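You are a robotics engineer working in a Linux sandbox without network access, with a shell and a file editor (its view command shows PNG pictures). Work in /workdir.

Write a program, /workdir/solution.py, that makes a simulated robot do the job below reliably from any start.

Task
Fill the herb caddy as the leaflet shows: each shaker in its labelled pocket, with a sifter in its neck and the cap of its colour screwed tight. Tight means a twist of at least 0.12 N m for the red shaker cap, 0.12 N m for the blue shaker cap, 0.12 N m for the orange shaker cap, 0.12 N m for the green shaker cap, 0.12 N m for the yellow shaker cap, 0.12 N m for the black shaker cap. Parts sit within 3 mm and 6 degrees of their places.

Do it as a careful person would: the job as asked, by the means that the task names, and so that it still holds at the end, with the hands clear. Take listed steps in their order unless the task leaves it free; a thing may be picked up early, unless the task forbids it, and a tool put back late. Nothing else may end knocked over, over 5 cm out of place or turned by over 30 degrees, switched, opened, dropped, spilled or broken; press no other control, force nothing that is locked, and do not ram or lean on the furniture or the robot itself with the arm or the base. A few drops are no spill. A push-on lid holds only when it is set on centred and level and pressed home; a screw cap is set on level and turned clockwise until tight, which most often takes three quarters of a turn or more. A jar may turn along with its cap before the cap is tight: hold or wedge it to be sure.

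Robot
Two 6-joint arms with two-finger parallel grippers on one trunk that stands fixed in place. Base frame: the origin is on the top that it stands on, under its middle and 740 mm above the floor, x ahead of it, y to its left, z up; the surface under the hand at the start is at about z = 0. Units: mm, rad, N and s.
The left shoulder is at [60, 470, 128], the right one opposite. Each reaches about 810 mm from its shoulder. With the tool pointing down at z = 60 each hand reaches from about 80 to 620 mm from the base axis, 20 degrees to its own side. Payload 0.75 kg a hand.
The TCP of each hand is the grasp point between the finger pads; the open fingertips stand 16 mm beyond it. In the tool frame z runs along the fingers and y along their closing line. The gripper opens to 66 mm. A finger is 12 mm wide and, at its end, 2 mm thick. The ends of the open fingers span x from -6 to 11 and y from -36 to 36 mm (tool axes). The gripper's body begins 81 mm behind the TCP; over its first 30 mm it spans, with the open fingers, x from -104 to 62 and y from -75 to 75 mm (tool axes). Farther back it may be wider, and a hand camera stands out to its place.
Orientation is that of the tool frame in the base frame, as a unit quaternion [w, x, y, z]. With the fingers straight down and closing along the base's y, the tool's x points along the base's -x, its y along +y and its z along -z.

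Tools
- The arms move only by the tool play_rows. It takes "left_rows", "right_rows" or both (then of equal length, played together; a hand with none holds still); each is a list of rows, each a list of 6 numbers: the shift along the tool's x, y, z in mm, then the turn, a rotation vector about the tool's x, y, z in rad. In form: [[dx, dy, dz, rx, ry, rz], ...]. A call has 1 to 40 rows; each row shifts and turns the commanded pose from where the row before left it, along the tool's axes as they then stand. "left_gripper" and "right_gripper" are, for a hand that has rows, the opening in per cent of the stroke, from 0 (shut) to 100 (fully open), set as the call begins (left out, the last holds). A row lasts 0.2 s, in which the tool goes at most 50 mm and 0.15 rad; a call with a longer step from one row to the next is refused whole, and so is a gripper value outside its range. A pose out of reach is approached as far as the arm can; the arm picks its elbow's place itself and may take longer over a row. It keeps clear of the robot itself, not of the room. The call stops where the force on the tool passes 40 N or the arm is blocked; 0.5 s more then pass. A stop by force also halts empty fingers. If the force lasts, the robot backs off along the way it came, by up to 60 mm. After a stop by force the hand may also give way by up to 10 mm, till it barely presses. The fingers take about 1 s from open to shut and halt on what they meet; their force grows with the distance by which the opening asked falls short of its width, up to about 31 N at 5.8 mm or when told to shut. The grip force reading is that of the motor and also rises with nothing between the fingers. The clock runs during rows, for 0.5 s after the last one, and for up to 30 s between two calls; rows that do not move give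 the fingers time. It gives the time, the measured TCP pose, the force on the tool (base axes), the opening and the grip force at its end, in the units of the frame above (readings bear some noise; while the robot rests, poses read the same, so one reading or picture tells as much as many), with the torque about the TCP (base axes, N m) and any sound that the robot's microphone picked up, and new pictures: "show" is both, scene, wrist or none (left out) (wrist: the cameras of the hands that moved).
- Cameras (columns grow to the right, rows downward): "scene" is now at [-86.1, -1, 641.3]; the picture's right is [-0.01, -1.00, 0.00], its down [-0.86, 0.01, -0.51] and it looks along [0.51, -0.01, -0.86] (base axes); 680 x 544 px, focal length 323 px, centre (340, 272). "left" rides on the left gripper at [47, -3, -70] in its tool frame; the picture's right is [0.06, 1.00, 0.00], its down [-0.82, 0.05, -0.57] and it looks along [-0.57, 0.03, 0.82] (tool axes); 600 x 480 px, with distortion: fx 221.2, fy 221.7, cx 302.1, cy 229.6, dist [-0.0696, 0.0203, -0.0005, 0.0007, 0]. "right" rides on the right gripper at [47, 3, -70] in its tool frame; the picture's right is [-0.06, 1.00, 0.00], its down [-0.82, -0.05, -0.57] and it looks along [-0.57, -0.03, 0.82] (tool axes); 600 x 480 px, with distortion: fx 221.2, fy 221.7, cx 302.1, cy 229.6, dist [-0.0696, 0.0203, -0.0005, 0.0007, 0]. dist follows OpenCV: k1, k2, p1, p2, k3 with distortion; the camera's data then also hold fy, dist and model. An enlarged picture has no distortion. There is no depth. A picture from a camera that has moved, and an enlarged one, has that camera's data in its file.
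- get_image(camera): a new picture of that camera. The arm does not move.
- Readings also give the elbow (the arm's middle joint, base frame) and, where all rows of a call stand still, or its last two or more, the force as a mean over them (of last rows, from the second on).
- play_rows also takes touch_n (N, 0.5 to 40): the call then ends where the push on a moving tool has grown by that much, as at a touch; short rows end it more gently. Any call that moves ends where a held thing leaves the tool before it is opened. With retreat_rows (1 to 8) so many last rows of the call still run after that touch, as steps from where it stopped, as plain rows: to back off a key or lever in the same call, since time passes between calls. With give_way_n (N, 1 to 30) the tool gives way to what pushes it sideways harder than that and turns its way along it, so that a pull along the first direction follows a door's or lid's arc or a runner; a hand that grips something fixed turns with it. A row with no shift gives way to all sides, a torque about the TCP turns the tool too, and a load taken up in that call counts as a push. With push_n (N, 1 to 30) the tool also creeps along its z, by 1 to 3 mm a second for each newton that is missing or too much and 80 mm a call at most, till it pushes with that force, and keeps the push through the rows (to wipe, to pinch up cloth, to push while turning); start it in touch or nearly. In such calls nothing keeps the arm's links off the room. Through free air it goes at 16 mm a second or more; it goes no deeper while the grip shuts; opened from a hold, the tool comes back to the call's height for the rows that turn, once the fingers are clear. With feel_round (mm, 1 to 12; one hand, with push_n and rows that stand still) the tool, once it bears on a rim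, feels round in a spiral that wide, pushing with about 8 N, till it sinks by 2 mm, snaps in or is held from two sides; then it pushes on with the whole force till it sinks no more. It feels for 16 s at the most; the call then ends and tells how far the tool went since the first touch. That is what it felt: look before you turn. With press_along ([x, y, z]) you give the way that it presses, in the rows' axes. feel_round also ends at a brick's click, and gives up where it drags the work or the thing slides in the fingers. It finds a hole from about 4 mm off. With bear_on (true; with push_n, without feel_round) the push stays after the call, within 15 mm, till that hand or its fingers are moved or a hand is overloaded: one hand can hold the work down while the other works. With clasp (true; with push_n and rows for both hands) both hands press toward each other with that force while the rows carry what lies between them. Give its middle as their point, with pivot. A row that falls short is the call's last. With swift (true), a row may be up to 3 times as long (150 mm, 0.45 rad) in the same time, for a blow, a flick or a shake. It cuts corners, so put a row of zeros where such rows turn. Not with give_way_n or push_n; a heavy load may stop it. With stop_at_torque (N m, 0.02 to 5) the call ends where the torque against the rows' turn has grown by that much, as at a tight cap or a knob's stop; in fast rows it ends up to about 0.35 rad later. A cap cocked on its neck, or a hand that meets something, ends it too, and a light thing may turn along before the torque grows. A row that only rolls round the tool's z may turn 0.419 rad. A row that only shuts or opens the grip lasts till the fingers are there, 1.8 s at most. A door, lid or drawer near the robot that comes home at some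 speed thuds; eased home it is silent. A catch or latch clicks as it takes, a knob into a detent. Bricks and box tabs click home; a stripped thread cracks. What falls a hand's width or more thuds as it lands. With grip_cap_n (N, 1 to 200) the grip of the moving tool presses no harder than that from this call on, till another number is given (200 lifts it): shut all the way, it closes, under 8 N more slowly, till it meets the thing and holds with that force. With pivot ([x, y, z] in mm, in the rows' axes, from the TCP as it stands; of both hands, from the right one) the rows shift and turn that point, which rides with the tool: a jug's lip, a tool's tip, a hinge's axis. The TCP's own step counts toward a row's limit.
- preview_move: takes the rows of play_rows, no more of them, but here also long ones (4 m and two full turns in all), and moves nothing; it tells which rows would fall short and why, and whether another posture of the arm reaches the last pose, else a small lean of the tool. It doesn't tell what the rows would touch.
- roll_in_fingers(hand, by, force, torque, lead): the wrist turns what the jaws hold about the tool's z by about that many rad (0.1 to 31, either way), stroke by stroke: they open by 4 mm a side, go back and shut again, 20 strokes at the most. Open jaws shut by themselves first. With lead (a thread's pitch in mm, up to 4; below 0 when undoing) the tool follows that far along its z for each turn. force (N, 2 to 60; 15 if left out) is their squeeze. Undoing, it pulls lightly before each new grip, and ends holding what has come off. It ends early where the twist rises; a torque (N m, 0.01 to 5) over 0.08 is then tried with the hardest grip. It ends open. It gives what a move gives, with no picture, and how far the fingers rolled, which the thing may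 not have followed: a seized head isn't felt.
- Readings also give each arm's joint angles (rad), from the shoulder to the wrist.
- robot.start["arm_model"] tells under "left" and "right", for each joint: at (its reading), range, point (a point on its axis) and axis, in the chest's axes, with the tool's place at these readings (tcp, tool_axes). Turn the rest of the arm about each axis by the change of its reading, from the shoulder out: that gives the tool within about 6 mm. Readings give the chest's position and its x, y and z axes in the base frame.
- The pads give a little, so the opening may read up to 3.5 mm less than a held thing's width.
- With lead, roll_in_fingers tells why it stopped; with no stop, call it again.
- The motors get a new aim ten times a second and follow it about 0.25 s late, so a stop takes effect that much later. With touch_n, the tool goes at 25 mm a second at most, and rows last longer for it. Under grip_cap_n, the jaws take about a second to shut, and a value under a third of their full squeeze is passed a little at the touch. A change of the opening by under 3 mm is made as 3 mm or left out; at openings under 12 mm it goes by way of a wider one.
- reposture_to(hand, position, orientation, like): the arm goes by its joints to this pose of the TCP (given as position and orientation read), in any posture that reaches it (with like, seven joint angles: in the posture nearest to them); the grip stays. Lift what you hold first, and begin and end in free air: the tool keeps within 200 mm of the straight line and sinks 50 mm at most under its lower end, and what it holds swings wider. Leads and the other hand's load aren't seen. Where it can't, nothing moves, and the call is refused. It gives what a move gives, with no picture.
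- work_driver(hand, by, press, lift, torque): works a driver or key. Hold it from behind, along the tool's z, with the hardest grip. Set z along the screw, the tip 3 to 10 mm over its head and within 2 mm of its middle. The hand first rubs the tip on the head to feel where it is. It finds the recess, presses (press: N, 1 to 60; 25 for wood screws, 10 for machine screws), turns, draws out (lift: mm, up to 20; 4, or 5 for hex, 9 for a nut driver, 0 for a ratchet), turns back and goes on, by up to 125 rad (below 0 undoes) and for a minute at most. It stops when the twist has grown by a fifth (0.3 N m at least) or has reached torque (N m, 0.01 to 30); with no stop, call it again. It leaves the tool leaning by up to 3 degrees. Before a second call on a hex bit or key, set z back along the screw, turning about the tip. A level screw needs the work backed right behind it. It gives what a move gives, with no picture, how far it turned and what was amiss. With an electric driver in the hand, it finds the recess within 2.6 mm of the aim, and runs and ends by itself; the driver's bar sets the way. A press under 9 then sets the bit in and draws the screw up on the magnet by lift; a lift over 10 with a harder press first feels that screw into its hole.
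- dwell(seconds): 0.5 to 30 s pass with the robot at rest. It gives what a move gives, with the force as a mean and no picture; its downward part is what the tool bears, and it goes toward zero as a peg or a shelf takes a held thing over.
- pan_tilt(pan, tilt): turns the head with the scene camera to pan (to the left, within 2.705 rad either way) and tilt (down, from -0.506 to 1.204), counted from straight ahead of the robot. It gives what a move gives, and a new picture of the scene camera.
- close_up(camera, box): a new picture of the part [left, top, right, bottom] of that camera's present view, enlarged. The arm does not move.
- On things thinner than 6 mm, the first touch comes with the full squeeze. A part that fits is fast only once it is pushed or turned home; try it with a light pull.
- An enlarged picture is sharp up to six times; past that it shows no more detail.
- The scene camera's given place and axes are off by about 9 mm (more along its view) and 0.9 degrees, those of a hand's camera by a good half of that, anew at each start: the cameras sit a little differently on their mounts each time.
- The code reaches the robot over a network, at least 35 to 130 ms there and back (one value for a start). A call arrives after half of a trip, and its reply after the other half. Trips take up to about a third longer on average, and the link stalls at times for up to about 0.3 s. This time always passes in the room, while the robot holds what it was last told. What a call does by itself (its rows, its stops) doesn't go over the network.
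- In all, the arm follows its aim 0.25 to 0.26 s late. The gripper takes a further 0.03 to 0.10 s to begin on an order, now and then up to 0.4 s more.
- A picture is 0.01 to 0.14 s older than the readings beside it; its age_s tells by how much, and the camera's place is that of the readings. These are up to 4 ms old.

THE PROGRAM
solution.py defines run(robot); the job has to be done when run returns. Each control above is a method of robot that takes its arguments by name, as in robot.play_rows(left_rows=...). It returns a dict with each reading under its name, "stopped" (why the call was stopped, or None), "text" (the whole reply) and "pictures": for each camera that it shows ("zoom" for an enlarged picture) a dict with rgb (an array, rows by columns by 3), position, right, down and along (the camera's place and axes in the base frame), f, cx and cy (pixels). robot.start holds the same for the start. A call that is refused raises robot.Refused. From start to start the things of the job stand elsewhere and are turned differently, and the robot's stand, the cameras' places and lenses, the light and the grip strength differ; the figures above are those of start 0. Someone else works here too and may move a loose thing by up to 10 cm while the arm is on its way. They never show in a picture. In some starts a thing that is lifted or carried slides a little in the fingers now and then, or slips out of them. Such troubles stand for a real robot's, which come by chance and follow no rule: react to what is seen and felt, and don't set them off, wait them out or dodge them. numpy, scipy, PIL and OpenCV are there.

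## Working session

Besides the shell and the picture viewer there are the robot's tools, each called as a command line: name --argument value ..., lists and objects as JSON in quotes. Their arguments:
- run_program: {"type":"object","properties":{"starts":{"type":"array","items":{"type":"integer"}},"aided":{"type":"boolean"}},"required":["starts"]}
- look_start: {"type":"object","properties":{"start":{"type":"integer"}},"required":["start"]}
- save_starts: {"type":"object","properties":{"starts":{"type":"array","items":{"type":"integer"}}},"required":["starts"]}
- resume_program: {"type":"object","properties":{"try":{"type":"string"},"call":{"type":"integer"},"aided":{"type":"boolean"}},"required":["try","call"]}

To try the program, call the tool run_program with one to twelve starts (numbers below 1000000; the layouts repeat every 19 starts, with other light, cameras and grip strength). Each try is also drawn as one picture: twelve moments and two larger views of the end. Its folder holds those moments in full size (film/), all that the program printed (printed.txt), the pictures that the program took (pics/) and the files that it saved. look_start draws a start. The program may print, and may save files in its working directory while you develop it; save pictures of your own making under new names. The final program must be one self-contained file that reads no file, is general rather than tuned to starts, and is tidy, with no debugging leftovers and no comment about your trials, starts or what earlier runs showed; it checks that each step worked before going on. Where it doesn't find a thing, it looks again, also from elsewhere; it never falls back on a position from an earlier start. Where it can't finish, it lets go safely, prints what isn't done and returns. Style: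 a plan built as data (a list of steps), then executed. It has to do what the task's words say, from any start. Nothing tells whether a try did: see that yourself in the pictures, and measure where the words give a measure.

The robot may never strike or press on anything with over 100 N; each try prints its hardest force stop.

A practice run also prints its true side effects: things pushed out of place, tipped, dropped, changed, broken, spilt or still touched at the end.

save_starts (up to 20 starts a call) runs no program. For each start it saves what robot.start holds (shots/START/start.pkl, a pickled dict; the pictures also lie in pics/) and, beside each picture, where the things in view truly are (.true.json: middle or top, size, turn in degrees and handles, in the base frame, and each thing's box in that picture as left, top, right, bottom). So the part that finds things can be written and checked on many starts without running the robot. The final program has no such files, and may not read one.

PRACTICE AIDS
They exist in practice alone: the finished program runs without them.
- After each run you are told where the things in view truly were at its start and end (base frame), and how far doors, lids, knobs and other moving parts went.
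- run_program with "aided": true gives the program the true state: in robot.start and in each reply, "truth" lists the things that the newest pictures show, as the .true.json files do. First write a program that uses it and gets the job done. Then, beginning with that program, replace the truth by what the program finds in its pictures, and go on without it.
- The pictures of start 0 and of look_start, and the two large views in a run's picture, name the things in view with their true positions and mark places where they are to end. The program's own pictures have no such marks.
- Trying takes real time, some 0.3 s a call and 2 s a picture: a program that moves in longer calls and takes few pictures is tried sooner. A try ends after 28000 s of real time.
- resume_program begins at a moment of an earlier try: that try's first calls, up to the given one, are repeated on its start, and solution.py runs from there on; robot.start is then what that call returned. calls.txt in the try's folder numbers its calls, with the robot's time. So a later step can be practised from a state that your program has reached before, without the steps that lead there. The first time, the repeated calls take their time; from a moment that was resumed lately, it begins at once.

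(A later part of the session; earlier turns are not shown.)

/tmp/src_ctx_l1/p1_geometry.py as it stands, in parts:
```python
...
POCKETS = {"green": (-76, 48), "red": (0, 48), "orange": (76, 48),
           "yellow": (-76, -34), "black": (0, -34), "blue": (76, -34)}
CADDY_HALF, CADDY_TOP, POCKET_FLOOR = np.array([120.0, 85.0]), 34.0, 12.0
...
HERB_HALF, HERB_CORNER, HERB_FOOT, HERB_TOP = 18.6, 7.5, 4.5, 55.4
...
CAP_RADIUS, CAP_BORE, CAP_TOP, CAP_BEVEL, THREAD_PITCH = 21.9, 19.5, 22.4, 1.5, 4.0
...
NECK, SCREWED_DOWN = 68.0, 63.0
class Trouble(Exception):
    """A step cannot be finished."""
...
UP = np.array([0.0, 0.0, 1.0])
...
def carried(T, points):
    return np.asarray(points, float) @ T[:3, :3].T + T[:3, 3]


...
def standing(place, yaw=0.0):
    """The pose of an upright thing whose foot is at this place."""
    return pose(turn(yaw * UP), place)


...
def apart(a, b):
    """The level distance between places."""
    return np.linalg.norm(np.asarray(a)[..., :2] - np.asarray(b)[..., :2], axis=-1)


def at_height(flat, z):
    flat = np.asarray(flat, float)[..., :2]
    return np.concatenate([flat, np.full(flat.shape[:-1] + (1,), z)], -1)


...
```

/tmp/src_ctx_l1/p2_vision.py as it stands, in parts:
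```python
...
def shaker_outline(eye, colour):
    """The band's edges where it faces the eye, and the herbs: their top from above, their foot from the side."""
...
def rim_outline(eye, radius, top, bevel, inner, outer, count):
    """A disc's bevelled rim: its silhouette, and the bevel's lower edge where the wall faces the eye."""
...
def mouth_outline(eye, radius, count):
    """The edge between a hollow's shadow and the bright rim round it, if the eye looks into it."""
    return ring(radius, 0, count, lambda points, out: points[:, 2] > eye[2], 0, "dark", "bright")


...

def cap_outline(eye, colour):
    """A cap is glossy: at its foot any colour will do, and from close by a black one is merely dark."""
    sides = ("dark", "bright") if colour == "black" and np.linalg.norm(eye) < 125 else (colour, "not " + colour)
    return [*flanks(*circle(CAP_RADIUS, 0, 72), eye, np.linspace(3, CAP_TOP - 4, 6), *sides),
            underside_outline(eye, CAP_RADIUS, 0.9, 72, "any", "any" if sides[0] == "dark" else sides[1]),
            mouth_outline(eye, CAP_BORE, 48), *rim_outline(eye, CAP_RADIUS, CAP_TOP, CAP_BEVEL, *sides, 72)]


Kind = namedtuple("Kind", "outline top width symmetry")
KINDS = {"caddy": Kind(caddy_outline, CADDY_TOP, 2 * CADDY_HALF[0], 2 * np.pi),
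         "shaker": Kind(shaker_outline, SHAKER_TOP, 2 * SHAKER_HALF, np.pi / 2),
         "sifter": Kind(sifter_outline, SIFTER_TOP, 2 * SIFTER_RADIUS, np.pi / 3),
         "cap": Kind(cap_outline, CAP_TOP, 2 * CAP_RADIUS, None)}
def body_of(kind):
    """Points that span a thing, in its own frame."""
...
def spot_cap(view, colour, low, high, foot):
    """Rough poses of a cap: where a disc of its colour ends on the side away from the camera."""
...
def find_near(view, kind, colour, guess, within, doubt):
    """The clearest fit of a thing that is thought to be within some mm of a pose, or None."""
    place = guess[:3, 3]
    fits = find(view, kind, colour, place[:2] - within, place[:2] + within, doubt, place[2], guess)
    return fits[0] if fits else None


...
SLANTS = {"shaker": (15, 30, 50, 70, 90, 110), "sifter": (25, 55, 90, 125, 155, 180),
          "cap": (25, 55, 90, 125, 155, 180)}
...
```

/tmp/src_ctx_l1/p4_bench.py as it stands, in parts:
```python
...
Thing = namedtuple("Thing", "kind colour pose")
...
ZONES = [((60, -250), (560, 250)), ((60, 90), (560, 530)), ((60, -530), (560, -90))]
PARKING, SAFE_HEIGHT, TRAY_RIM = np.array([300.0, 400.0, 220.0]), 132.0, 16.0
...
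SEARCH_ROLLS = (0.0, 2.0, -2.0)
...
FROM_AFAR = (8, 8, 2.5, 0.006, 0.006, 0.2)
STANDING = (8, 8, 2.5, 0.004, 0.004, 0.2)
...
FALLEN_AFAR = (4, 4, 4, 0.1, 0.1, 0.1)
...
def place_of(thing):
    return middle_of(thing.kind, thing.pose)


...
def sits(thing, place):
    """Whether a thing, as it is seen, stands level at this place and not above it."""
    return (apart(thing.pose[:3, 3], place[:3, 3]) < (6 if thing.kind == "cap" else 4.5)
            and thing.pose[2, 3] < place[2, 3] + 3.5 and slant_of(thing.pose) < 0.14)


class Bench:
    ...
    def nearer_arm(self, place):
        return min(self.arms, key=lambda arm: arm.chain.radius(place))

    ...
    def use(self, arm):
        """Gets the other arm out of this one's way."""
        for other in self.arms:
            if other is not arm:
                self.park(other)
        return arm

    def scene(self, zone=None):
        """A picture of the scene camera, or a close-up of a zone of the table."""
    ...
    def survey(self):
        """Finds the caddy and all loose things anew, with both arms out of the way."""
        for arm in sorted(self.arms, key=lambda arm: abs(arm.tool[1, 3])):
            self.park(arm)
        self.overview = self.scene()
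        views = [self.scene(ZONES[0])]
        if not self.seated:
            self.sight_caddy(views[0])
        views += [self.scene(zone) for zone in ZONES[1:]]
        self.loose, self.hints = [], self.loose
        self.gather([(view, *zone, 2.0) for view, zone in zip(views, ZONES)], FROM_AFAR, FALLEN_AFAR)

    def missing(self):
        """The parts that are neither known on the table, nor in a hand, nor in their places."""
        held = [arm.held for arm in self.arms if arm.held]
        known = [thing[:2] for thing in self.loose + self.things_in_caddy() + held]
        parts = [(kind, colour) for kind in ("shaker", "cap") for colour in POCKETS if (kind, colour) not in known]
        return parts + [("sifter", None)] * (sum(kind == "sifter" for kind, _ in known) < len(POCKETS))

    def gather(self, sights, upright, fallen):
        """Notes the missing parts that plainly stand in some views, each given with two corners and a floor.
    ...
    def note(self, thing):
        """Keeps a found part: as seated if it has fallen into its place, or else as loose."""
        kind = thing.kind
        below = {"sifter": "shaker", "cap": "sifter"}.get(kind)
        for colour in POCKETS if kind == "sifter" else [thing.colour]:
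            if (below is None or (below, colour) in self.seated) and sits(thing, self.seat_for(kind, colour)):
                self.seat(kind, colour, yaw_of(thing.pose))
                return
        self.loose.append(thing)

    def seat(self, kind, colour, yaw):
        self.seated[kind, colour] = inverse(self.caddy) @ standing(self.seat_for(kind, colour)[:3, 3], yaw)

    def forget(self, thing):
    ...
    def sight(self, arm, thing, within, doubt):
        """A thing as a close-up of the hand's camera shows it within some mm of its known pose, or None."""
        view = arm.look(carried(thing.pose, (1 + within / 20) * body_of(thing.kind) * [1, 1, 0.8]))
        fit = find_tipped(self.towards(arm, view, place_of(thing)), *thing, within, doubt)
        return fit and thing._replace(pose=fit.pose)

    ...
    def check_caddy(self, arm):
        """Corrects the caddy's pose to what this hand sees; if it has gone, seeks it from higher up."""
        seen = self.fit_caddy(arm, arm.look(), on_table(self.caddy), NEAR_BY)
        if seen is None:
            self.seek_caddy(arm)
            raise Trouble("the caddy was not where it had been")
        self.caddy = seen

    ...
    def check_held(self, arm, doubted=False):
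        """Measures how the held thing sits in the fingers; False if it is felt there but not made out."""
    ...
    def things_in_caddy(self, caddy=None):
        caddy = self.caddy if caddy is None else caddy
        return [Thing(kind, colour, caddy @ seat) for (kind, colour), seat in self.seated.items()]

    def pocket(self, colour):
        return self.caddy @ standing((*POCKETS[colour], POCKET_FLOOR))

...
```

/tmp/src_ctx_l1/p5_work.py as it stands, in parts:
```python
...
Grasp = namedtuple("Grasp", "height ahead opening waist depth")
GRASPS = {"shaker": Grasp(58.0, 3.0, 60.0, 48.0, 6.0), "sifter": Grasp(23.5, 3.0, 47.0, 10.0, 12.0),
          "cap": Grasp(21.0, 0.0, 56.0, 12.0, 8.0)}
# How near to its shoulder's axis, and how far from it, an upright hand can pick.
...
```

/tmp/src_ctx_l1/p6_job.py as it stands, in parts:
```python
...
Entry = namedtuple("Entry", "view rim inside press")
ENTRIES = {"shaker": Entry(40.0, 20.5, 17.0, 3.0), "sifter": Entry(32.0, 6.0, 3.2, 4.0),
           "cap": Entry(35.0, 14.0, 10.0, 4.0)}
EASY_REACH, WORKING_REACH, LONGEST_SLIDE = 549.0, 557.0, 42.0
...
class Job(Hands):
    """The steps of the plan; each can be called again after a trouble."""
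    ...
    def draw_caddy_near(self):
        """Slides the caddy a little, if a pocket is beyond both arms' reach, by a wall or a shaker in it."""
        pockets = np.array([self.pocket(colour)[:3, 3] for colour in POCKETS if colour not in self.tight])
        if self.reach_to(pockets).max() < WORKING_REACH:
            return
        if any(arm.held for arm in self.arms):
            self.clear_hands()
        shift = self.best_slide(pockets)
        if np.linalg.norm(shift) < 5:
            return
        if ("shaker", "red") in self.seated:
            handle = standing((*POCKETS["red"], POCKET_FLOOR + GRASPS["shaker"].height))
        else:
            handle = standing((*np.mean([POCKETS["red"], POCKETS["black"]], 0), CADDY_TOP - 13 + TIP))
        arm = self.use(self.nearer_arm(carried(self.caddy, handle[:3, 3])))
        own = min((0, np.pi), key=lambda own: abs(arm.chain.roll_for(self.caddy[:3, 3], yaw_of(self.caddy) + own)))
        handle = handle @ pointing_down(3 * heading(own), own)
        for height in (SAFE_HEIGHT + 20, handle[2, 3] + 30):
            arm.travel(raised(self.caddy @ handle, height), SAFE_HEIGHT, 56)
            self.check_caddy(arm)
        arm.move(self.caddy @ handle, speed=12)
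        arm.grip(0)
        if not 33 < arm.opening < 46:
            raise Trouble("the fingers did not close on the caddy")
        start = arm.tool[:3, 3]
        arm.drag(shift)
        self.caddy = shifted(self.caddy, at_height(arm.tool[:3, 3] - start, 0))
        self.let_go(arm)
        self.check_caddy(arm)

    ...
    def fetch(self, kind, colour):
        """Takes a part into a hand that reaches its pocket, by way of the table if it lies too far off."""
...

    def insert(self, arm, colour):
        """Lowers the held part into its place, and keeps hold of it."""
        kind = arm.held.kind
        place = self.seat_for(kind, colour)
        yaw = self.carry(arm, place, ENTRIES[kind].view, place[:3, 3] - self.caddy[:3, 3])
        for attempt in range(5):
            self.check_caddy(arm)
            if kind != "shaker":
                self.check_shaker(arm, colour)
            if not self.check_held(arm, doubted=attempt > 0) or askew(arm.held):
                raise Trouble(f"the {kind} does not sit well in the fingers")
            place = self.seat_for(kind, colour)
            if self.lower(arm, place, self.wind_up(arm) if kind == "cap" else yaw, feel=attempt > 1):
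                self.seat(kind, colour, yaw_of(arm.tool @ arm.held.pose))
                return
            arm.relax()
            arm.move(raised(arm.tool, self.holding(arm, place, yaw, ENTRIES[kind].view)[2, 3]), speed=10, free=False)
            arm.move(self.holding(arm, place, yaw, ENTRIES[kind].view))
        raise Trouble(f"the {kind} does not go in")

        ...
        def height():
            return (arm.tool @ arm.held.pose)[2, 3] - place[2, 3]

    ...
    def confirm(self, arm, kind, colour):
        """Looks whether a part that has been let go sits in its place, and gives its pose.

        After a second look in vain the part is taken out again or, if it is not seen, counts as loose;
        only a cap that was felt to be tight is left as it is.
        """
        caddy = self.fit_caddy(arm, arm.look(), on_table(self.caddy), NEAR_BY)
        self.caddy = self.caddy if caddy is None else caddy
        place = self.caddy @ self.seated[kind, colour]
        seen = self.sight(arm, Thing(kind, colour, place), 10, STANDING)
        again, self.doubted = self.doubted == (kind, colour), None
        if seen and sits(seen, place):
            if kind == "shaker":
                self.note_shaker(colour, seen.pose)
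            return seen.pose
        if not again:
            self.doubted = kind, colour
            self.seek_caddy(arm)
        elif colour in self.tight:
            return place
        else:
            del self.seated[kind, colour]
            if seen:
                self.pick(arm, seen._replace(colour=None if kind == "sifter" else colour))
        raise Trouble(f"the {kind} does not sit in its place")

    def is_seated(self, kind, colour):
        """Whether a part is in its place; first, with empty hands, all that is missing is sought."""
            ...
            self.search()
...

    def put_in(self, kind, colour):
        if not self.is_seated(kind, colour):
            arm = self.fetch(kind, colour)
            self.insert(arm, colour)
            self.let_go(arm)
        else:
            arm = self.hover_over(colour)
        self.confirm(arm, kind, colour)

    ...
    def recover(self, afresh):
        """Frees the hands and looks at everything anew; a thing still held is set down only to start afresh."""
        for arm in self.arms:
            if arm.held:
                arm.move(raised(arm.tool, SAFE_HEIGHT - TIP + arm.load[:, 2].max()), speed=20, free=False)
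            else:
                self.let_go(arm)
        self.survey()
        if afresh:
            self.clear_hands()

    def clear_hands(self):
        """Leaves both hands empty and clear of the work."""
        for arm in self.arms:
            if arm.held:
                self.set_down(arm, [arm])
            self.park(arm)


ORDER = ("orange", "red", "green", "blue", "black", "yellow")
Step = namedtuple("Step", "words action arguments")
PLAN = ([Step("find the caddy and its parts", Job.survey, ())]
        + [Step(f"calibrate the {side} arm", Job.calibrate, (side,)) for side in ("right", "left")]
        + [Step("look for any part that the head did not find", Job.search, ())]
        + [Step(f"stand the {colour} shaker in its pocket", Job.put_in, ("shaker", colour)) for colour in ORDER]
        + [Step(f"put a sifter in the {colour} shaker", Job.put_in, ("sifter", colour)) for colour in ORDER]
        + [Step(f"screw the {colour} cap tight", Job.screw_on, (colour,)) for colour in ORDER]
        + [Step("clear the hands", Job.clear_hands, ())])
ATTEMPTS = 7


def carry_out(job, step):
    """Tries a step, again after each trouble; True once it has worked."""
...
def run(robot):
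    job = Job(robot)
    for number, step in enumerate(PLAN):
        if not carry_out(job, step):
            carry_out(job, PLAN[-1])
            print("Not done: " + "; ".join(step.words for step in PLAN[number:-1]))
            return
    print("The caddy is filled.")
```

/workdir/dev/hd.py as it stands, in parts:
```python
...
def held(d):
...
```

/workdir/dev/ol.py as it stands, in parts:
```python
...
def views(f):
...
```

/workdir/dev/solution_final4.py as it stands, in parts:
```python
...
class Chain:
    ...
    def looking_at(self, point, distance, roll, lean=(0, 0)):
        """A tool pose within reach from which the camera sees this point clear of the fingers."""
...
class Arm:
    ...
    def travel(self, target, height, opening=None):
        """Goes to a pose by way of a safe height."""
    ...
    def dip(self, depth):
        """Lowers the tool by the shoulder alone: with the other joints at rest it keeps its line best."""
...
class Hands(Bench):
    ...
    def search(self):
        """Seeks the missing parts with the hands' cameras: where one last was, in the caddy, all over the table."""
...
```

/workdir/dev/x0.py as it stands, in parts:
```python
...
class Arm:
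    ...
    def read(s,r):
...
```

```bash
cd /workdir && sed -n 360,660p src/p2_vision.py
```

```text
# ------------------------------------------------------------------ finding things

def peaks(score, places, least, spacing, most):
    """The indices of the best scores that lie at least `spacing` apart."""
    order = np.argsort(-score, axis=None)[:4000]
    order = order[score.ravel()[order] > least]
    flat, chosen = places.reshape(-1, places.shape[-1]), []
    while len(order) and len(chosen) < most:
        chosen.append(order[0])
        order = order[np.hypot(*(flat[order, :2] - flat[order[0], :2]).T) > spacing]
    return chosen


def spot_caddy(view, colour, low, high, foot):
    """Rough poses of the caddy: where labels of the right colours lie in bare wood."""
    cell, border = 2, 70
    places = grid(np.arange(low[0] - cell * border, high[0] + cell * border, cell),
                  np.arange(low[1] - cell * border, high[1] + cell * border, cell))
    top = at_height(places, foot + CADDY_TOP)
    maps = {kind: cv2.blur(view.share(kind, top), (3, 3)) for kind in (*POCKETS, "wood")}
    inner = places[border:-border, border:-border]

    def layer(kind, offset):
        i, j = border + np.round(offset / cell).astype(int)
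        return maps[kind][i:i + inner.shape[0], j:j + inner.shape[1]]

    yaws = np.radians(np.arange(0, 360, 4))
    scores = []
    for yaw in yaws:
        rotation, score = turn(yaw * UP)[:2, :2], 0
        for name, pocket in POCKETS.items():
            for x in (-22, 0, 22):
                middle = pocket + LABEL_SHIFT + [x, 0]
                ink = sum(layer(name, rotation @ (middle + [0, y])) for y in (-5, 5))
                wood = np.minimum(*(layer("wood", rotation @ (middle + [0, y])) for y in (-11, 11)))
                score = score + ink * (0.2 + wood)
        scores.append(score)
    best, score = np.argmax(scores, 0), np.max(scores, 0)
    return [standing(at_height(inner.reshape(-1, 2)[i], foot), yaws[best.ravel()[i]])
            for i in peaks(score, inner, max(2.0, 0.6 * score.max()), 30, 3)]


def spot_shaker(view, colour, low, high, foot):
    """Rough poses of a shaker: where its band shows on the faces that are turned to the camera."""
    places = at_height(grid(np.arange(low[0], high[0], 3), np.arange(low[1], high[1], 3)).reshape(-1, 2), foot)
    way = view.camera[:3, 3] - places
    front = places + SHAKER_HALF * heading(np.arctan2(way[:, 1], way[:, 0]))
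    places = places[sum(view.share(colour, front + z * UP) for z in (BAND[0] + 4, BAND[1] - 4)) > 1]
    if not len(places):
        return []
    yaws = np.radians(np.arange(0, 90, 10))
    points, out = (part[::2] for part in rounded_square(SHAKER_HALF, SHAKER_CORNER, 0))
    herbs = 0.5 if colour == "black" else -1
    layers = ((BAND[0] - 4, herbs), (BAND[0] + 3, 1), (BAND[1] - 3, 1), (BAND[1] + 5, herbs))
    scores = []
    for yaw in yaws:
        wall, normal = (part @ turn(yaw * UP).T for part in (points, out))
        wall = places[:, None] + wall
        way = view.camera[:3, 3] - wall - np.mean(BAND) * UP
        slant = np.sum(way * normal, 2) / np.linalg.norm(way, axis=2)
        front, behind = ramp(slant, 0.05, 0.4), slant < 0.1
        band = sum(weight * view.share(colour, wall + z * UP) for z, weight in layers)
        beyond = 1 - view.share("not " + colour, wall + 4 * normal + BAND[1] * UP)
        scores.append(np.sum(band * front, 1) / (front.sum(1) + 1) / (2 + max(2 * herbs, 0))
                      - np.sum(beyond * behind, 1) / (behind.sum(1) + 1))
    best, score = np.argmax(scores, 0), np.max(scores, 0)
    return [standing(places[i], yaws[best[i]] + twist)
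            for i in peaks(score, places, 0.2, 6, 8) for twist in (0, np.pi / 4)]


def spot_sifter(view, colour, low, high, foot):
    """Rough poses of sifters: where the pattern of holes shows in white."""
    cell, half = 0.7, 17
    places = grid(np.arange(low[0] - 12, high[0] + 12, cell), np.arange(low[1] - 12, high[1] + 12, cell))
    points = at_height(places, foot + SIFTER_TOP)
    rgb = cv2.GaussianBlur(view.sample(view.pixels(points)), (0, 0), 0.6)
    plate = cv2.medianBlur(np.clip(0.8 * rgb, 0, 255).astype(np.uint8), 13)
    spots = np.minimum(np.linalg.norm(0.8 * rgb - plate, axis=2), 40).astype(np.float32)
    patch = grid(*[cell * np.arange(-half, half + 1)] * 2)
    yaws = np.radians(np.arange(0, 60, 7.5))
    scores = []
    for yaw in yaws:
        holes = np.vstack([np.zeros(3), HOLE_RING * heading(yaw + np.arange(6) * np.pi / 3)])[:, :2]
        pattern = 1 - ramp(np.linalg.norm(patch[:, :, None] - holes, axis=3).min(2), 1.3, 3.0)
        scores.append(cv2.matchTemplate(spots, pattern.astype(np.float32), cv2.TM_CCOEFF_NORMED))
    inner = np.s_[half:-half, half:-half]
    white = cv2.blur(view.share("white", points), (2 * half, 2 * half))[inner]
    best, score = np.argmax(scores, 0), np.max(scores, 0) * ramp(white, 0.3, 0.55)
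    return [standing(at_height(places[inner].reshape(-1, 2)[i], foot), yaws[best.ravel()[i]])
            for i in peaks(score, places[inner], 0.5, 25, 12)]


def spot_cap(view, colour, low, high, foot):
    """Rough poses of a cap: where a disc of its colour ends on the side away from the camera."""
    places = at_height(grid(np.arange(low[0], high[0], 2), np.arange(low[1], high[1], 2)).reshape(-1, 2), foot)
    places = places[view.share(colour, places + CAP_TOP * UP) > 0.5]
    if not len(places):
        return []
    disc = np.vstack([circle(18, CAP_TOP, 16)[0], circle(9, CAP_TOP, 6)[0]])
    away = places - view.camera[:3, 3]
    beyond = 26 * heading(np.arctan2(away[:, 1], away[:, 0])[:, None] + np.radians(np.arange(-100, 101, 20)))
    score = (view.share(colour, places[:, None] + disc).mean(1)
             - view.share(colour, places[:, None] + beyond + CAP_TOP * UP).mean(1))
    return [standing(places[i]) for i in peaks(score, places, 0.5, 25, 4)]


SPOTTERS = {"caddy": spot_caddy, "shaker": spot_shaker, "sifter": spot_sifter, "cap": spot_cap}
LEAST_SEEN = {"caddy": 0.45, "shaker": 0.48, "sifter": 0.6, "cap": 0.45}
CLEARLY_SEEN = {"shaker": 0.62, "sifter": 0.85, "cap": 0.8}
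# A thing that slants by more than this has fallen over.
LEANING = 0.45


def find(view, kind, colour, low, high, doubt, foot=2.0, guess=None):
    """Fits of the things of this kind that stand between two corners, the clearest first.

    A guess is tried as well, and gives the height and the tilt that the fits are drawn to.
    """
    reaches = (1.5, 1.2, 1, 0.8) if kind == "sifter" else (5, 4, 3, 2, 1.2, 0.8)
    roughs = [] if guess is not None and slant_of(guess) > LEANING else SPOTTERS[kind](view, colour, low, high, foot)
    if guess is not None:
        roughs = [guess] + [like(guess, rough, KINDS[kind].symmetry) for rough in roughs]
    fits = [fit_outline(view, kind, colour, rough, doubt, reaches) for rough in roughs]
    return sorted((fit for fit in fits if fit.seen >= LEAST_SEEN[kind] and fit.count >= 20), key=clarity, reverse=True)


def clarity(fit):
    return fit.seen * np.sqrt(fit.count)


def backing(fit):
    return fit.seen * fit.count


def likelihood(fit):
    """A fit's backing, raised if the thing stands or lies flat."""
    return backing(fit) * (1.2 if abs(wrapped(slant_of(fit.pose), np.pi / 2)) < 0.16 else 1)


def like(guess, rough, symmetry):
    """The guess, moved to a rough place and turned to the nearest match of its heading."""
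    twist = wrapped(yaw_of(rough) - yaw_of(guess), symmetry) if symmetry else 0.0
    return pose(guess[:3, :3] @ turn(twist * UP), at_height(rough[:3, 3], guess[2, 3]))


def find_near(view, kind, colour, guess, within, doubt):
    """The clearest fit of a thing that is thought to be within some mm of a pose, or None."""
    place = guess[:3, 3]
    fits = find(view, kind, colour, place[:2] - within, place[:2] + within, doubt, place[2], guess)
    return fits[0] if fits else None


# ------------------------------------------------------------------ things that have fallen over

# The slants, in degrees, at which a fallen thing is sought.
SLANTS = {"shaker": (15, 30, 50, 70, 90, 110), "sifter": (25, 55, 90, 125, 155, 180),
          "cap": (25, 55, 90, 125, 155, 180)}


def middle_of(kind, T):
    return carried(T, KINDS[kind].top / 2 * UP)


def bottom_of(kind, T):
    return carried(T, body_of(kind))[:, 2].min()


def resting(kind, rotation, place, floor):
    """The pose of a thing, so turned, with its middle over a place and its lowest point on a floor."""
    T = pose(rotation)
    return pose(rotation, at_height(place - middle_of(kind, T), floor - bottom_of(kind, T)))


def agreement(view, kind, colour, T, shifts):
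    """How well the picture shows a thing's outline at this pose, for each of some shifts."""
    scores = [np.zeros((len(shifts), 1))]
    for edge in KINDS[kind].outline(carried(inverse(T), view.camera[:3, 3]), colour):
        within, beyond = (view.pixels(carried(T, edge.points + side * edge.out) + shifts[:, None]) for side in (-2, 2))
        if len(edge.points):
            within, beyond, clear = view.sample(within), view.sample(beyond), view.sample(within, view.clear)
            jump = ramp(np.linalg.norm(within - beyond, axis=2), 10, 40)
            scores.append(clear * jump * meeting(edge.inner, edge.outer, within, beyond))
    return np.hstack(scores).mean(1)


def level_shifts(within, step):
    return at_height(grid(*[np.arange(-within, within + 0.1, step)] * 2).reshape(-1, 2), 0)


def likeliest(view, kind, colour, roughs, shifts, count):
    """The rough poses that agree best with the picture, each at its best shift."""
    scores = np.array([agreement(view, kind, colour, T, shifts) for T in roughs])
    return [shifted(roughs[k], shifts[scores[k].argmax()]) for k in np.argsort(-scores.max(1))[:count]]


def tipped(kind, T, angles):
    """A thing's pose, tipped about its middle to eight sides by each of these angles."""
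    return [T @ about(KINDS[kind].top / 2 * UP, turn(angle * side))
            for angle in angles for side in heading(np.arange(8) * np.pi / 4)]


def find_tipped(view, kind, colour, guess, within, doubt):
    """As find_near; but where that is not clear, it tries shifts of the guess, then also tips a disc to each side."""
    best = find_near(view, kind, colour, guess, within, doubt)
    shifts, groups = level_shifts(within, min(within / 6, 2)), [([guess], doubt)]
    if kind != "shaker":
        groups.append((tipped(kind, guess, [0.17, 0.34, 0.51]), (3, 3, 3, 0.1, 0.1, 0.15)))
    for roughs, leeway in groups:
        if best is None or best.seen < CLEARLY_SEEN[kind]:
            fit = max((fit_outline(view, kind, colour, rough, leeway, (2.5, 2, 1.5, 1.2, 1, 0.8))
                       for rough in likeliest(view, kind, colour, roughs, shifts, 8)), key=backing)
            if fit.seen >= CLEARLY_SEEN[kind] and backing(fit) > (20 if best is None else 1.1 * backing(best)):
                best = fit
    return best


def find_held(view, kind, colour, guess, tool, trust):
    """The fit of a thing that is centred between the pads, or None.

    It counts as having slid or swung there only if that fits `trust` times as well as the guess.
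    """
    best = fit_outline(view, kind, colour, guess, (2, 1, 2, 0.015, 0.01, 0.1), (3, 2.5, 2, 1.5, 1.2, 1, 0.8), tool)
    swung = [about(tool[:3, 3], turn(pitch * tool[:3, 1])) @ guess for pitch in np.arange(-0.64, 0.65, 0.08)]
    slides = grid(np.arange(-10, 11, 2), np.arange(-10, 21, 2)).reshape(-1, 2) @ tool[:3, [0, 2]].T
    other = max((fit_outline(view, kind, colour, rough, (3, 1, 3, 0.015, 0.05, 0.1), (2, 1.5, 1.2, 1, 0.8), tool)
                 for rough in likeliest(view, kind, colour, swung, slides, 8)), key=backing)
    best = other if backing(other) > trust * backing(best) else best
    return best if best.seen >= LEAST_SEEN[kind] and best.count >= 20 else None


def right_way_round(view, T):
    """A lying shaker's pose, or that pose turned end for end: its herbs reach on from the band to its foot."""
    front = heading(bearing(carried(inverse(T), view.camera[:3, 3])))

    def colours(offsets):
        spots = grid(np.arange(-12, 13, 2), np.mean(BAND) + np.asarray(offsets)).reshape(-1, 2)
        points = carried(T, 16 * front + spots[:, :1] * np.cross(UP, front) + spots[:, 1:] * UP)
        return np.log(view.sample(view.pixels(points)) + 10)

    def herb_share(side):
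        change = colours(side * np.arange(26, 34)) - np.median(colours([-18, -16, 16, 18]), 0)
        return np.mean(ramp(-np.linalg.norm(3 * change - 2 * change.mean(1, keepdims=True), axis=1), -0.4, -0.1))

    return T if herb_share(-1) > herb_share(1) else T @ about(np.mean(BAND) * UP, turn([np.pi, 0, 0]))


def right_way_up(view, T):
    """A cap's pose, or that pose turned over: from above, its hollow is darker than the rim round it."""
    over = about(CAP_TOP / 2 * UP, turn([np.pi, 0, 0]))
    upright = T if T[2, 2] > 0 else T @ over
    rim, inside = (view.sample(view.pixels(carried(upright, circle(radius, CAP_TOP)[0]))).mean(-1) + 8
                   for radius in (CAP_BORE + 0.7, CAP_BORE - 2.5))
    return upright @ over if np.median(rim / inside) > 1.2 else upright


def is_filled(view, kind, colour, T):
    """Whether a cap, or each rim of a shaker's band, shows its colour: a label of the caddy fills less."""
    if kind == "cap":
        patches = [np.vstack([circle(radius, z, 12)[0] for radius in (9, 18) for z in (3, CAP_TOP - 3)])]
    else:
        eye = carried(inverse(T), view.camera[:3, 3])
        rims = [rounded_square(SHAKER_HALF, SHAKER_CORNER, z) for z in (BAND[0] + 3, BAND[1] - 3)]
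        patches = [points[facing(points, out, eye) > 0.2] for points, out in rims]
    patches = [carried(T, patch) for patch in patches]
    return all(view.share(colour, patch).sum() >= 0.4 * view.shows(patch).sum() for patch in patches)


def find_fallen(view, kind, colour, low, high, doubt, foot=2.0, guess=None):
    """Fits of things of this kind that lie or lean between two corners, or near a guess; the likeliest first."""
    places = at_height(grid(np.arange(low[0], high[0], 3), np.arange(low[1], high[1], 3)), foot + KINDS[kind].top / 2)
    blots = cv2.blur(view.share(colour or "white", places), (9, 9))
    if kind == "sifter":
        grey = np.log(view.sample(view.pixels(places)).mean(-1) + 10)
        blots *= ramp(cv2.blur(np.abs(cv2.Laplacian(grey, -1)), (7, 7)), 0.0, 0.4)
    groups = [] if guess is None else [[guess], tipped(kind, guess, [0.17])]
    for place in places.reshape(-1, 3)[peaks(blots, places, 0.3, 25, 8)]:
        for slant in np.radians(SLANTS[kind]):
            yaws = np.radians(np.arange(0, 360 if np.sin(slant) > 0.1 else 60, 15))
            spins = np.arange(4 if kind == "shaker" and slant < 1 else 1) * np.pi / 8
            groups.append([resting(kind, turn(yaw * UP) @ turn([0, slant, 0]) @ turn(spin * UP), place, foot)
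                           for yaw in yaws for spin in spins])

    def fits_of(roughs, shifts):
        for rough in likeliest(view, kind, colour, roughs, shifts, 3):
            T = fit_outline(view, kind, colour, rough, doubt, (3, 2.5, 2)).pose
            T = right_way_round(view, T) if kind == "shaker" and slant_of(T) > 0.9 else T
            yield fit_outline(view, kind, colour, T, doubt, (2, 1.5, 1.2, 0.8))

    fits = [fit for roughs in groups for fit in fits_of(roughs, level_shifts(15, 2.5))]
    for best in sorted(fits, key=backing)[-2:]:
        fits += [fit for rough in tipped(kind, best.pose, [0.17]) for fit in fits_of([rough], level_shifts(3, 1.5))]
    fits = [fit for fit in fits if fit.seen >= 0.58 and fit.count >= 40]
    return sorted((fit for fit in fits if kind == "sifter" or is_filled(view, kind, colour, fit.pose)),
                  key=likelihood, reverse=True)
```

```bash
cd /workdir && ls -d runs/0[67]*/out.txt | wc -l; cat runs/0[67]*/out.txt | grep "see shaker .* w2 " | awk '{n[$3]++; if ($5=="NONE") m[$3]++} END{for(k in n) print k,n[k],m[k]+0}'; cat runs/0[67]*/out.txt | grep "see shaker .* w2 " | grep -o " s[01]\.[0-9]*" | sort | uniq -c | awk '{printf "%s:%s ",$2,$1}'; echo; sed -n 1,60p src/p1_geometry.py; grep -n '"shaker"' src/*.py | wc -l
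```

```text
49
orange 44 5
red 44 6
yellow 43 6
black 43 8
blue 44 19
green 42 13
s0.48:1 s0.49:2 s0.50:5 s0.51:6 s0.52:1 s0.53:5 s0.54:5 s0.55:1 s0.56:3 s0.57:8 s0.58:7 s0.59:5 s0.60:3 s0.61:8 s0.62:4 s0.63:2 s0.64:3 s0.65:5 s0.66:5 s0.67:7 s0.68:6 s0.69:10 s0.70:8 s0.71:3 s0.72:7 s0.73:6 s0.74:8 s0.75:7 s0.76:11 s0.77:9 s0.78:6 s0.79:2 s0.80:11 s0.81:5 s0.82:4 s0.83:2 s0.84:2 s0.85:2 s0.86:3 s0.87:1 s0.88:2 s0.89:1 s0.90:1 
"""Fills the herb caddy as its leaflet shows: shakers, then sifters, then caps.

Lengths are in mm and angles in rad.  A pose is a 4 x 4 matrix.  The world frame is the
base frame as the scene camera sees it; both arms are calibrated to it on the caddy's labels.
"""
import copy
from collections import deque, namedtuple
from contextlib import suppress

import cv2
import numpy as np
from scipy.optimize import least_squares
from scipy.spatial.transform import Rotation

# ------------------------------------------------------------------ the things

# The leaflet's view from above: each pocket's middle in the caddy's frame.
POCKETS = {"green": (-76, 48), "red": (0, 48), "orange": (76, 48),
           "yellow": (-76, -34), "black": (0, -34), "blue": (76, -34)}
CADDY_HALF, CADDY_TOP, POCKET_FLOOR = np.array([120.0, 85.0]), 34.0, 12.0
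LABEL_HALF, LABEL_SHIFT = np.array([28.0, 8.0]), np.array([0.0, -37.6])
SHAKER_HALF, SHAKER_TOP, SHAKER_CORNER, BAND = 21.15, 74.0, 7.2, (26.4, 52.4)
HERB_HALF, HERB_CORNER, HERB_FOOT, HERB_TOP = 18.6, 7.5, 4.5, 55.4
SIFTER_RADIUS, SIFTER_TOP, SIFTER_BEVEL = 17.8, 14.0, 1.1
HOLE_RADIUS, HOLE_RING, PLATE, PLUG_RADIUS, PLUG_BORE, PLUG_TOP = 2.0, 8.43, 2.0, 14.0, 12.4, 6.0
CAP_RADIUS, CAP_BORE, CAP_TOP, CAP_BEVEL, THREAD_PITCH = 21.9, 19.5, 22.4, 1.5, 4.0
# How high a sifter's foot stands in its shaker, which is also where a cap meets the thread; and a tight cap's.
NECK, SCREWED_DOWN = 68.0, 63.0


class Trouble(Exception):
    """A step cannot be finished."""


# ------------------------------------------------------------------ geometry

UP = np.array([0.0, 0.0, 1.0])
DOWN = np.diag([-1.0, 1.0, -1.0])


def turn(vector):
    return Rotation.from_rotvec(vector).as_matrix()


def turn_of(rotation):
    return Rotation.from_matrix(rotation).as_rotvec()


def pose(rotation=None, place=(0, 0, 0)):
    T = np.eye(4)
    if rotation is not None:
        T[:3, :3] = rotation
    T[:3, 3] = place
    return T


def inverse(T):
    return pose(T[:3, :3].T, -T[:3, :3].T @ T[:3, 3])


34
```

```bash
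cd /workdir && grep -n '"shaker"' src/*.py | cut -c1-190; cat runs/084_start708/pics/690_zoom.json; sed -n 60,150p src/p1_geometry.py
```

```text
src/p2_vision.py:271:         "shaker": Kind(shaker_outline, SHAKER_TOP, 2 * SHAKER_HALF, np.pi / 2),
src/p2_vision.py:280:    if kind == "shaker":
src/p2_vision.py:468:SPOTTERS = {"caddy": spot_caddy, "shaker": spot_shaker, "sifter": spot_sifter, "cap": spot_cap}
src/p2_vision.py:469:LEAST_SEEN = {"caddy": 0.45, "shaker": 0.48, "sifter": 0.6, "cap": 0.45}
src/p2_vision.py:470:CLEARLY_SEEN = {"shaker": 0.62, "sifter": 0.85, "cap": 0.8}
src/p2_vision.py:517:SLANTS = {"shaker": (15, 30, 50, 70, 90, 110), "sifter": (25, 55, 90, 125, 155, 180),
src/p2_vision.py:567:    if kind != "shaker":
src/p2_vision.py:640:            spins = np.arange(4 if kind == "shaker" and slant < 1 else 1) * np.pi / 8
src/p2_vision.py:647:            T = right_way_round(view, T) if kind == "shaker" and slant_of(T) > 0.9 else T
src/p3_arm.py:232:        if self.held and self.held.kind == "shaker" and self.opening < NECK_OPENING <= before:
src/p4_bench.py:130:        parts = [(kind, colour) for kind in ("shaker", "cap") for colour in POCKETS if (kind, colour) not in known]
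src/p4_bench.py:178:        below = {"sifter": "shaker", "cap": "sifter"}.get(kind)
src/p4_bench.py:307:        if kind == "shaker":
src/p4_bench.py:309:        return standing(carried(self.caddy @ self.seated["shaker", colour], NECK * UP))
src/p5_work.py:6:GRASPS = {"shaker": Grasp(58.0, 3.0, 60.0, 48.0, 6.0), "sifter": Grasp(23.5, 3.0, 47.0, 10.0, 12.0),
src/p5_work.py:48:    return yaw_of(T) + np.arange(0, 2 * np.pi - 0.01, np.pi / 2 if kind == "shaker" else np.pi / 12)
src/p5_work.py:55:    twist -= wrapped(twist, np.pi / 2) if kind == "shaker" else 0
src/p5_work.py:90:        if thing.kind != "shaker" or tilt_of(thing.pose) < 0.9:
src/p5_work.py:93:        points = carried(tool, hand(GRASPS["shaker"].opening)) + SIDE_ROOM * UP
src/p5_work.py:101:            rough = unevenness(view, thing, yaw) if view and thing.kind != "shaker" else 0
src/p5_work.py:131:        if thing.kind == "shaker" or slant_of(thing.pose) > LEANING:
src/p5_work.py:153:        if thing.kind != "shaker" and tilt_of(thing.pose) > 0.9 and self.wedged(arm, thing, yaw):
src/p5_work.py:238:        if arm.held.kind == "shaker":
src/p6_job.py:6:ENTRIES = {"shaker": Entry(40.0, 20.5, 17.0, 3.0), "sifter": Entry(32.0, 6.0, 3.2, 4.0),
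src/p6_job.py:58:        if ("shaker", "red") in self.seated:
src/p6_job.py:59:            handle = standing((*POCKETS["red"], POCKET_FLOOR + GRASPS["shaker"].height))
src/p6_job.py:114:        self.seated["shaker", colour] = standing(at_height(place, POCKET_FLOOR), yaw_of(seat))
src/p6_job.py:118:        shaker = self.caddy @ self.seated["shaker", colour]
src/p6_job.py:119:        view = self.towards(arm, arm.look(carried(shaker, 1.2 * body_of("shaker"))), shaker[:3, 3])
src/p6_job.py:120:        fit = find_near(view, "shaker", colour, shaker, 2, IN_POCKET)
src/p6_job.py:131:            if kind != "shaker":
src/p6_job.py:172:        if arm.held.kind != "shaker":
src/p6_job.py:188:            if kind == "shaker":
src/p6_job.py:313:        + [Step(f"stand the {colour} shaker in its pocket", Job.put_in, ("shaker", colour)) for colour in ORDER]
{"position": [-94.0, 5.3, 634.5], "right": [0.0798, -0.9968, 0.0], "down": [-0.9029, -0.0723, -0.4237], "along": [0.4224, 0.0338, -0.9058], "f": 843.7, "cx": 319.0, "cy": 346.5, "age_s": 0.032}
def carried(T, points):
    return np.asarray(points, float) @ T[:3, :3].T + T[:3, 3]


def nudge(step):
    """The pose given by a shift and a rotation vector."""
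    return pose(turn(step[3:]), step[:3])


def nudge_of(T):
    return np.r_[T[:3, 3], turn_of(T[:3, :3])]


def shifted(T, by):
    return pose(None, by) @ T


def raised(T, z):
    """The same pose, at this height at least."""
    return shifted(T, max(z - T[2, 3], 0) * UP)


def way_between(T, target):
    """The shift and the turn, in world axes, that lead from one pose to another."""
    return np.r_[target[:3, 3] - T[:3, 3], turn_of(target[:3, :3] @ T[:3, :3].T)]


def standing(place, yaw=0.0):
    """The pose of an upright thing whose foot is at this place."""
    return pose(turn(yaw * UP), place)


def pointing_down(place, yaw):
    """A vertical tool pose; its camera looks along the heading yaw."""
    return pose(turn(yaw * UP) @ DOWN, place)


def yaw_of(T):
    """The heading of a thing, or of a tool that points down."""
    return float(np.arctan2(-T[0, 1], T[1, 1]))


def tilt_of(T):
    return float(np.arccos(np.clip(abs(T[2, 2]), 0, 1)))


def slant_of(T):
    """How far a thing is from upright; pi when it is upside down."""
    return float(np.arccos(np.clip(T[2, 2], -1, 1)))


def about(point, rotation):
    """The motion that turns things round a point."""
    return pose(rotation, point - rotation @ point)


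def wrapped(angle, period=2 * np.pi):
    return (angle + period / 2) % period - period / 2


def heading(angle):
    """Level unit vectors for one angle or for many."""
    angle = np.asarray(angle, float)
    return np.stack([np.cos(angle), np.sin(angle), 0 * angle], -1)


def bearing(vector):
    return float(np.arctan2(vector[1], vector[0]))


def apart(a, b):
    """The level distance between places."""
    return np.linalg.norm(np.asarray(a)[..., :2] - np.asarray(b)[..., :2], axis=-1)


def at_height(flat, z):
    flat = np.asarray(flat, float)[..., :2]
    return np.concatenate([flat, np.full(flat.shape[:-1] + (1,), z)], -1)


def grid(xs, ys):
    return np.stack(np.meshgrid(xs, ys, indexing="ij"), -1).astype(float)


def ramp(value, low, high):
    return np.clip((value - low) / (high - low), 0, 1)
```

```bash
cd /workdir && python3 - <<'E'
import glob,re,collections,numpy as np
H=collections.defaultdict(list)
for f in sorted(glob.glob('runs/0[4567]*/out.txt')):
    kind=None
    for l in open(f,errors='ignore'):
        if l.startswith('STEP'):
            kind='sifter' if 'sifter' in l else 'cap' if 'cap' in l else 'shaker'
        m=re.search(r"lower \((?:np\.)?True_?, '\[\s*(\S+)\s+(\S+)\s+(\S+)",l)
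        if m: H[kind].append(float(m[3]))
for k,v in H.items(): print(k,len(v),np.percentile(v,[0,1,5,50,95,100]))
E
cp -r src /tmp/src_ctx_m0
```

```text
shaker 542 [-4.3   -2.459 -1.8   -0.2    1.2    3.1  ]
sifter 422 [-1.9   -1.058 -0.4    0.5    1.5    2.8  ]
cap 392 [-0.1  0.2  0.6  1.3  2.1  3.1]
```

```bash
cd /workdir && python3 - <<'E'
def sub(f,pairs):
    p='src/'+f; s=open(p).read()
    for a,b in pairs:
        assert s.count(a)==1,(f,a,s.count(a))
        s=s.replace(a,b)
    open(p,'w').write(s)
sub('p1_geometry.py',[
('''NECK, SCREWED_DOWN = 68.0, 63.0
''','''NECK, SCREWED_DOWN = 68.0, 63.0
# With its cap on, a shaker is sought and handled as a kind of its own.
CAPPED = "capped shaker"
SHAKERS = ("shaker", CAPPED)
'''),
('''    """A step cannot be finished."""
''','''    """A step cannot be finished."""


class Strayed(Exception):
    """The shaker of this colour has left its pocket."""
''')])
sub('p2_vision.py',[
('''Kind = namedtuple("Kind"''','''def capped_outline(eye, colour):
    """A cap on its shaker, and what it leaves to be seen of the shaker."""
    lift = SCREWED_DOWN * UP
    edges = [edge._replace(points=edge.points + lift) for edge in cap_outline(eye - lift, colour, mouth=False)]
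    for edge in shaker_outline(eye, colour):
        rays = (eye - edge.points) / np.linalg.norm(eye - edge.points, axis=1, keepdims=True)
        way = edge.points - lift + np.arange(0, 80, 2)[:, None, None] * rays
        seen = ~((apart(way, lift) < CAP_RADIUS + 1) & (way[..., 2] > 0) & (way[..., 2] < CAP_TOP)).any(0)
        edges.append(edge._replace(points=edge.points[seen], along=edge.along[seen], out=edge.out[seen]))
    return edges


Kind = namedtuple("Kind"'''),
('''def cap_outline(eye, colour):''','''def cap_outline(eye, colour, mouth=True):'''),
('''            mouth_outline(eye, CAP_BORE, 48), *rim_outline(''','''            *[mouth_outline(eye, CAP_BORE, 48)] * mouth, *rim_outline('''),
('''         "sifter": Kind(sifter_outline''','''         CAPPED: Kind(capped_outline, SCREWED_DOWN + CAP_TOP, 2 * CAP_RADIUS, np.pi / 2),
         "sifter": Kind(sifter_outline'''),
('''    if kind == "sifter":
        rings =''','''    if kind == CAPPED:
        return np.vstack([body_of("shaker"), body_of("cap") + SCREWED_DOWN * UP])
    if kind == "sifter":
        rings ='''),
('''SPOTTERS = {"caddy": spot_caddy, "shaker": spot_shaker, "sifter": spot_sifter, "cap": spot_cap}
LEAST_SEEN = {"caddy": 0.45, "shaker": 0.48, "sifter": 0.6, "cap": 0.45}
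CLEARLY_SEEN = {"shaker": 0.62, "sifter": 0.85, "cap": 0.8}''','''def spot_capped(view, colour, low, high, foot):
    """Rough poses of a capped shaker: under a cap, at several headings."""
    return [standing(at_height(cap[:3, 3], foot), yaw) for cap in spot_cap(view, colour, low, high, foot + SCREWED_DOWN)
            for yaw in np.radians(np.arange(0, 90, 15))]


SPOTTERS = {"caddy": spot_caddy, "shaker": spot_shaker, CAPPED: spot_capped, "sifter": spot_sifter, "cap": spot_cap}
LEAST_SEEN = {"caddy": 0.45, "shaker": 0.48, CAPPED: 0.5, "sifter": 0.6, "cap": 0.45}
CLEARLY_SEEN = {"shaker": 0.62, CAPPED: 0.7, "sifter": 0.85, "cap": 0.8}'''),
('''SLANTS = {"shaker": (15, 30, 50, 70, 90, 110), "sifter": (25, 55, 90, 125, 155, 180),
          "cap": (25, 55, 90, 125, 155, 180)}''','''SHAKER_SLANTS, DISC_SLANTS = (15, 30, 50, 70, 90, 110), (25, 55, 90, 125, 155, 180)'''),
('np.radians(SLANTS[kind])','np.radians(SHAKER_SLANTS if kind in SHAKERS else DISC_SLANTS)'),
('''    if kind != "shaker":
        groups''','''    if kind not in SHAKERS:
        groups'''),
('4 if kind == "shaker" and slant < 1','4 if kind in SHAKERS and slant < 1'),
])
sub('p4_bench.py',[
('''        self.loose, self.hints = [], self.loose
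        self.gather([(view, *zone, 2.0) for view, zone in zip(views, ZONES)], FROM_AFAR, FALLEN_AFAR)
''','''        sights = [(view, *zone, 2.0) for view, zone in zip(views, ZONES)]
        if any(("shaker", colour) not in self.seated for _, colour in self.seated):
            sights.append((views[0], *ZONES[0], CADDY_TOP))
        self.loose, self.hints = [], self.loose
        self.gather(sights, FROM_AFAR, FALLEN_AFAR)

    def form_of(self, kind, colour):
        """The kind as which a part is now seen and handled."""
        return CAPPED if kind == "shaker" and ("cap", colour) in self.seated else kind
'''),
('''        known = [thing[:2] for thing in self.loose + self.things_in_caddy() + held]
        parts = [(kind, colour) for kind in ("shaker", "cap") for colour in POCKETS if (kind, colour) not in known]
        return parts + [("sifter", None)] * (sum(kind == "sifter" for kind, _ in known) < len(POCKETS))
''','''        known = [thing[:2] for thing in self.loose + held] + [(self.form_of(*part), part[1]) for part in self.seated]
        parts = [(self.form_of(kind, colour), colour) for kind in ("shaker", "cap") for colour in POCKETS]
        sifters = sum(kind == "sifter" for kind, _ in known)
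        return [part for part in parts if part not in known] + [("sifter", None)] * (sifters < len(POCKETS))
'''),
('''        below = {"sifter": "shaker", "cap": "sifter"}.get(kind)
''','''        below = {"sifter": ["shaker"], "cap": ["shaker", "sifter"]}.get(kind, [])
'''),
('''if (below is None or (below, colour) in self.seated) and sits(''','''if all((other, colour) in self.seated for other in below) and sits('''),
('''    def seat(self, kind, colour, yaw):
''','''    def seat(self, kind, colour, yaw):
        kind = "shaker" if kind in SHAKERS else kind
'''),
('''        return [Thing(kind, colour, caddy @ seat) for (kind, colour), seat in self.seated.items()]
''','''        return [Thing(kind, colour, caddy @ seat) for (kind, colour), seat in self.seated.items()
                if ("shaker", colour) in self.seated]
'''),
('''        if kind == "shaker":
            return self.pocket''','''        if kind in SHAKERS:
            return self.pocket'''),
])
sub('p5_work.py',[
('''"cap": Grasp(21.0, 0.0, 56.0, 12.0, 8.0)}''','''"cap": Grasp(21.0, 0.0, 56.0, 12.0, 8.0), CAPPED: Grasp(78.0, 0.0, 60.0, 48.0, 6.0)}'''),
('np.pi / 2 if kind == "shaker" else np.pi / 12','np.pi / 2 if kind in SHAKERS else np.pi / 12'),
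('if thing.kind != "shaker" or tilt_of','if thing.kind not in SHAKERS or tilt_of'),
('if view and thing.kind != "shaker" else','if view and thing.kind not in SHAKERS else'),
('if thing.kind == "shaker" or slant_of','if thing.kind in SHAKERS or slant_of'),
('if thing.kind != "shaker" and tilt_of','if thing.kind not in SHAKERS and tilt_of'),
('''        if arm.held.kind == "shaker":''','''        if arm.held.kind in SHAKERS:'''),
])
sub('p6_job.py',[
('''"cap": Entry(35.0, 14.0, 10.0, 4.0)}''','''"cap": Entry(35.0, 14.0, 10.0, 4.0), CAPPED: Entry(32.0, 20.5, 17.0, 3.0)}'''),
('''        pockets = np.array([self.pocket(colour)[:3, 3] for colour in POCKETS if colour not in self.tight])
''','''        pockets = np.array([self.pocket(colour)[:3, 3] for colour in POCKETS
                            if colour not in self.tight or ("shaker", colour) not in self.seated])
'''),
('''            if kind != "shaker":
                self.check_shaker''','''            if kind not in SHAKERS:
                self.check_shaker'''),
('''        if arm.held.kind != "shaker":
            self.check_held(arm)
''','''        if arm.held.kind not in SHAKERS:
            if height() < -2:
                arm.dip(entry.press)
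            if height() < -5:
                raise Trouble(f"nothing is felt under the {arm.held.kind}")
            self.check_held(arm)
'''),
('''    def insert(self, arm, colour):''','''    def check_pocket(self, colour):
        """Looks with an empty hand, if need be from several sides, whether a shaker is still in its pocket."""
        middle = carried(self.pocket(colour), HERB_TOP * UP)
        arm = self.use(self.nearer_arm(middle))
        for roll in SEARCH_ROLLS:
            arm.travel(arm.chain.looking_at(middle, 200, roll), SAFE_HEIGHT + CADDY_TOP)
            self.check_caddy(arm)
            place = self.caddy @ self.seated["shaker", colour]
            seen = self.sight(arm, Thing(self.form_of("shaker", colour), colour, place), 10, STANDING)
            if seen and sits(seen, place):
                return
        del self.seated["shaker", colour]
        arm.last_place = middle
        raise Strayed(colour)

    def insert(self, arm, colour):'''),
('''        After a second look in vain the part is taken out again or, if it is not seen, counts as loose;
        only a cap that was felt to be tight is left as it is.
''','''        After a second look in vain the part is taken out again or, if it is not seen, counts as loose;
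        but first the shaker under it is looked at, and on that a cap that was felt to be tight is left.
'''),
('''        seen = self.sight(arm, Thing(kind, colour, place), 10, STANDING)
        again''','''        seen = self.sight(arm, Thing(self.form_of(kind, colour), colour, place), 10, STANDING)
        again'''),
('''        elif colour in self.tight:
            return place
        else:
            del self.seated''','''        else:
            if kind != "shaker":
                self.check_pocket(colour)
                if colour in self.tight:
                    return place
            del self.seated'''),
('''    def put_in(self, kind, colour):
        if not self.is_seated(kind, colour):
            arm = self.fetch(kind, colour)
''','''    def put_in(self, kind, colour):
        if kind == "sifter" and ("cap", colour) in self.seated:
            return
        if not self.is_seated(kind, colour):
            arm = self.fetch(self.form_of(kind, colour), colour)
'''),
('''        self.survey()
        if afresh:
            self.clear_hands()
''','''        self.survey()
        if afresh:
            self.inspect()

    def inspect(self):
        """Looks from the head at the top part in each pocket, and from close by wherever that leaves a doubt."""
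        self.clear_hands()
        view, things = self.scene(ZONES[0]), self.things_in_caddy()
        for top in {thing.colour: thing for thing in sorted(things, key=lambda thing: place_of(thing)[2])}.values():
            fit = find_near(view, *top, 10, FROM_AFAR)
            if not (fit and sits(top._replace(pose=fit.pose), top.pose)):
                self.check_pocket(top.colour)
'''),
('''        + [Step("clear the hands", Job.clear_hands, ())])
ATTEMPTS = 7
''','''        + [Step("see that all is in its place", Job.inspect, ()), Step("clear the hands", Job.clear_hands, ())])
ATTEMPTS, SETBACKS = 7, 4
'''),
('''    job = Job(robot)
    for number, step in enumerate(PLAN):
        if not carry_out(job, step):
            carry_out(job, PLAN[-1])
            print("Not done: " + "; ".join(step.words for step in PLAN[number:-1]))
            return
    print("The caddy is filled.")''','''    job, steps = Job(robot), deque(PLAN)
    work_through(job, steps)
    if steps:
        work_through(job, deque(PLAN[-1:]))
        print("Not done: " + "; ".join(step.words for step in steps if step is not PLAN[-1]))
    else:
        print("The caddy is filled.")'''),
])
E
tail -30 src/p6_job.py
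```

```text
        + [Step(f"calibrate the {side} arm", Job.calibrate, (side,)) for side in ("right", "left")]
        + [Step("look for any part that the head did not find", Job.search, ())]
        + [Step(f"stand the {colour} shaker in its pocket", Job.put_in, ("shaker", colour)) for colour in ORDER]
        + [Step(f"put a sifter in the {colour} shaker", Job.put_in, ("sifter", colour)) for colour in ORDER]
        + [Step(f"screw the {colour} cap tight", Job.screw_on, (colour,)) for colour in ORDER]
        + [Step("see that all is in its place", Job.inspect, ()), Step("clear the hands", Job.clear_hands, ())])
ATTEMPTS, SETBACKS = 7, 4


def carry_out(job, step):
    """Tries a step, again after each trouble; True once it has worked."""
    for attempt in range(ATTEMPTS):
        try:
            if attempt:
                job.recover(afresh=attempt > 1)
            step.action(job, *step.arguments)
            return True
        except (Trouble, job.robot.Refused, ValueError) as trouble:
            print(f"{step.words}: {trouble}")
    return False


def run(robot):
    job, steps = Job(robot), deque(PLAN)
    work_through(job, steps)
    if steps:
        work_through(job, deque(PLAN[-1:]))
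        print("Not done: " + "; ".join(step.words for step in steps if step is not PLAN[-1]))
    else:
        print("The caddy is filled.")
```

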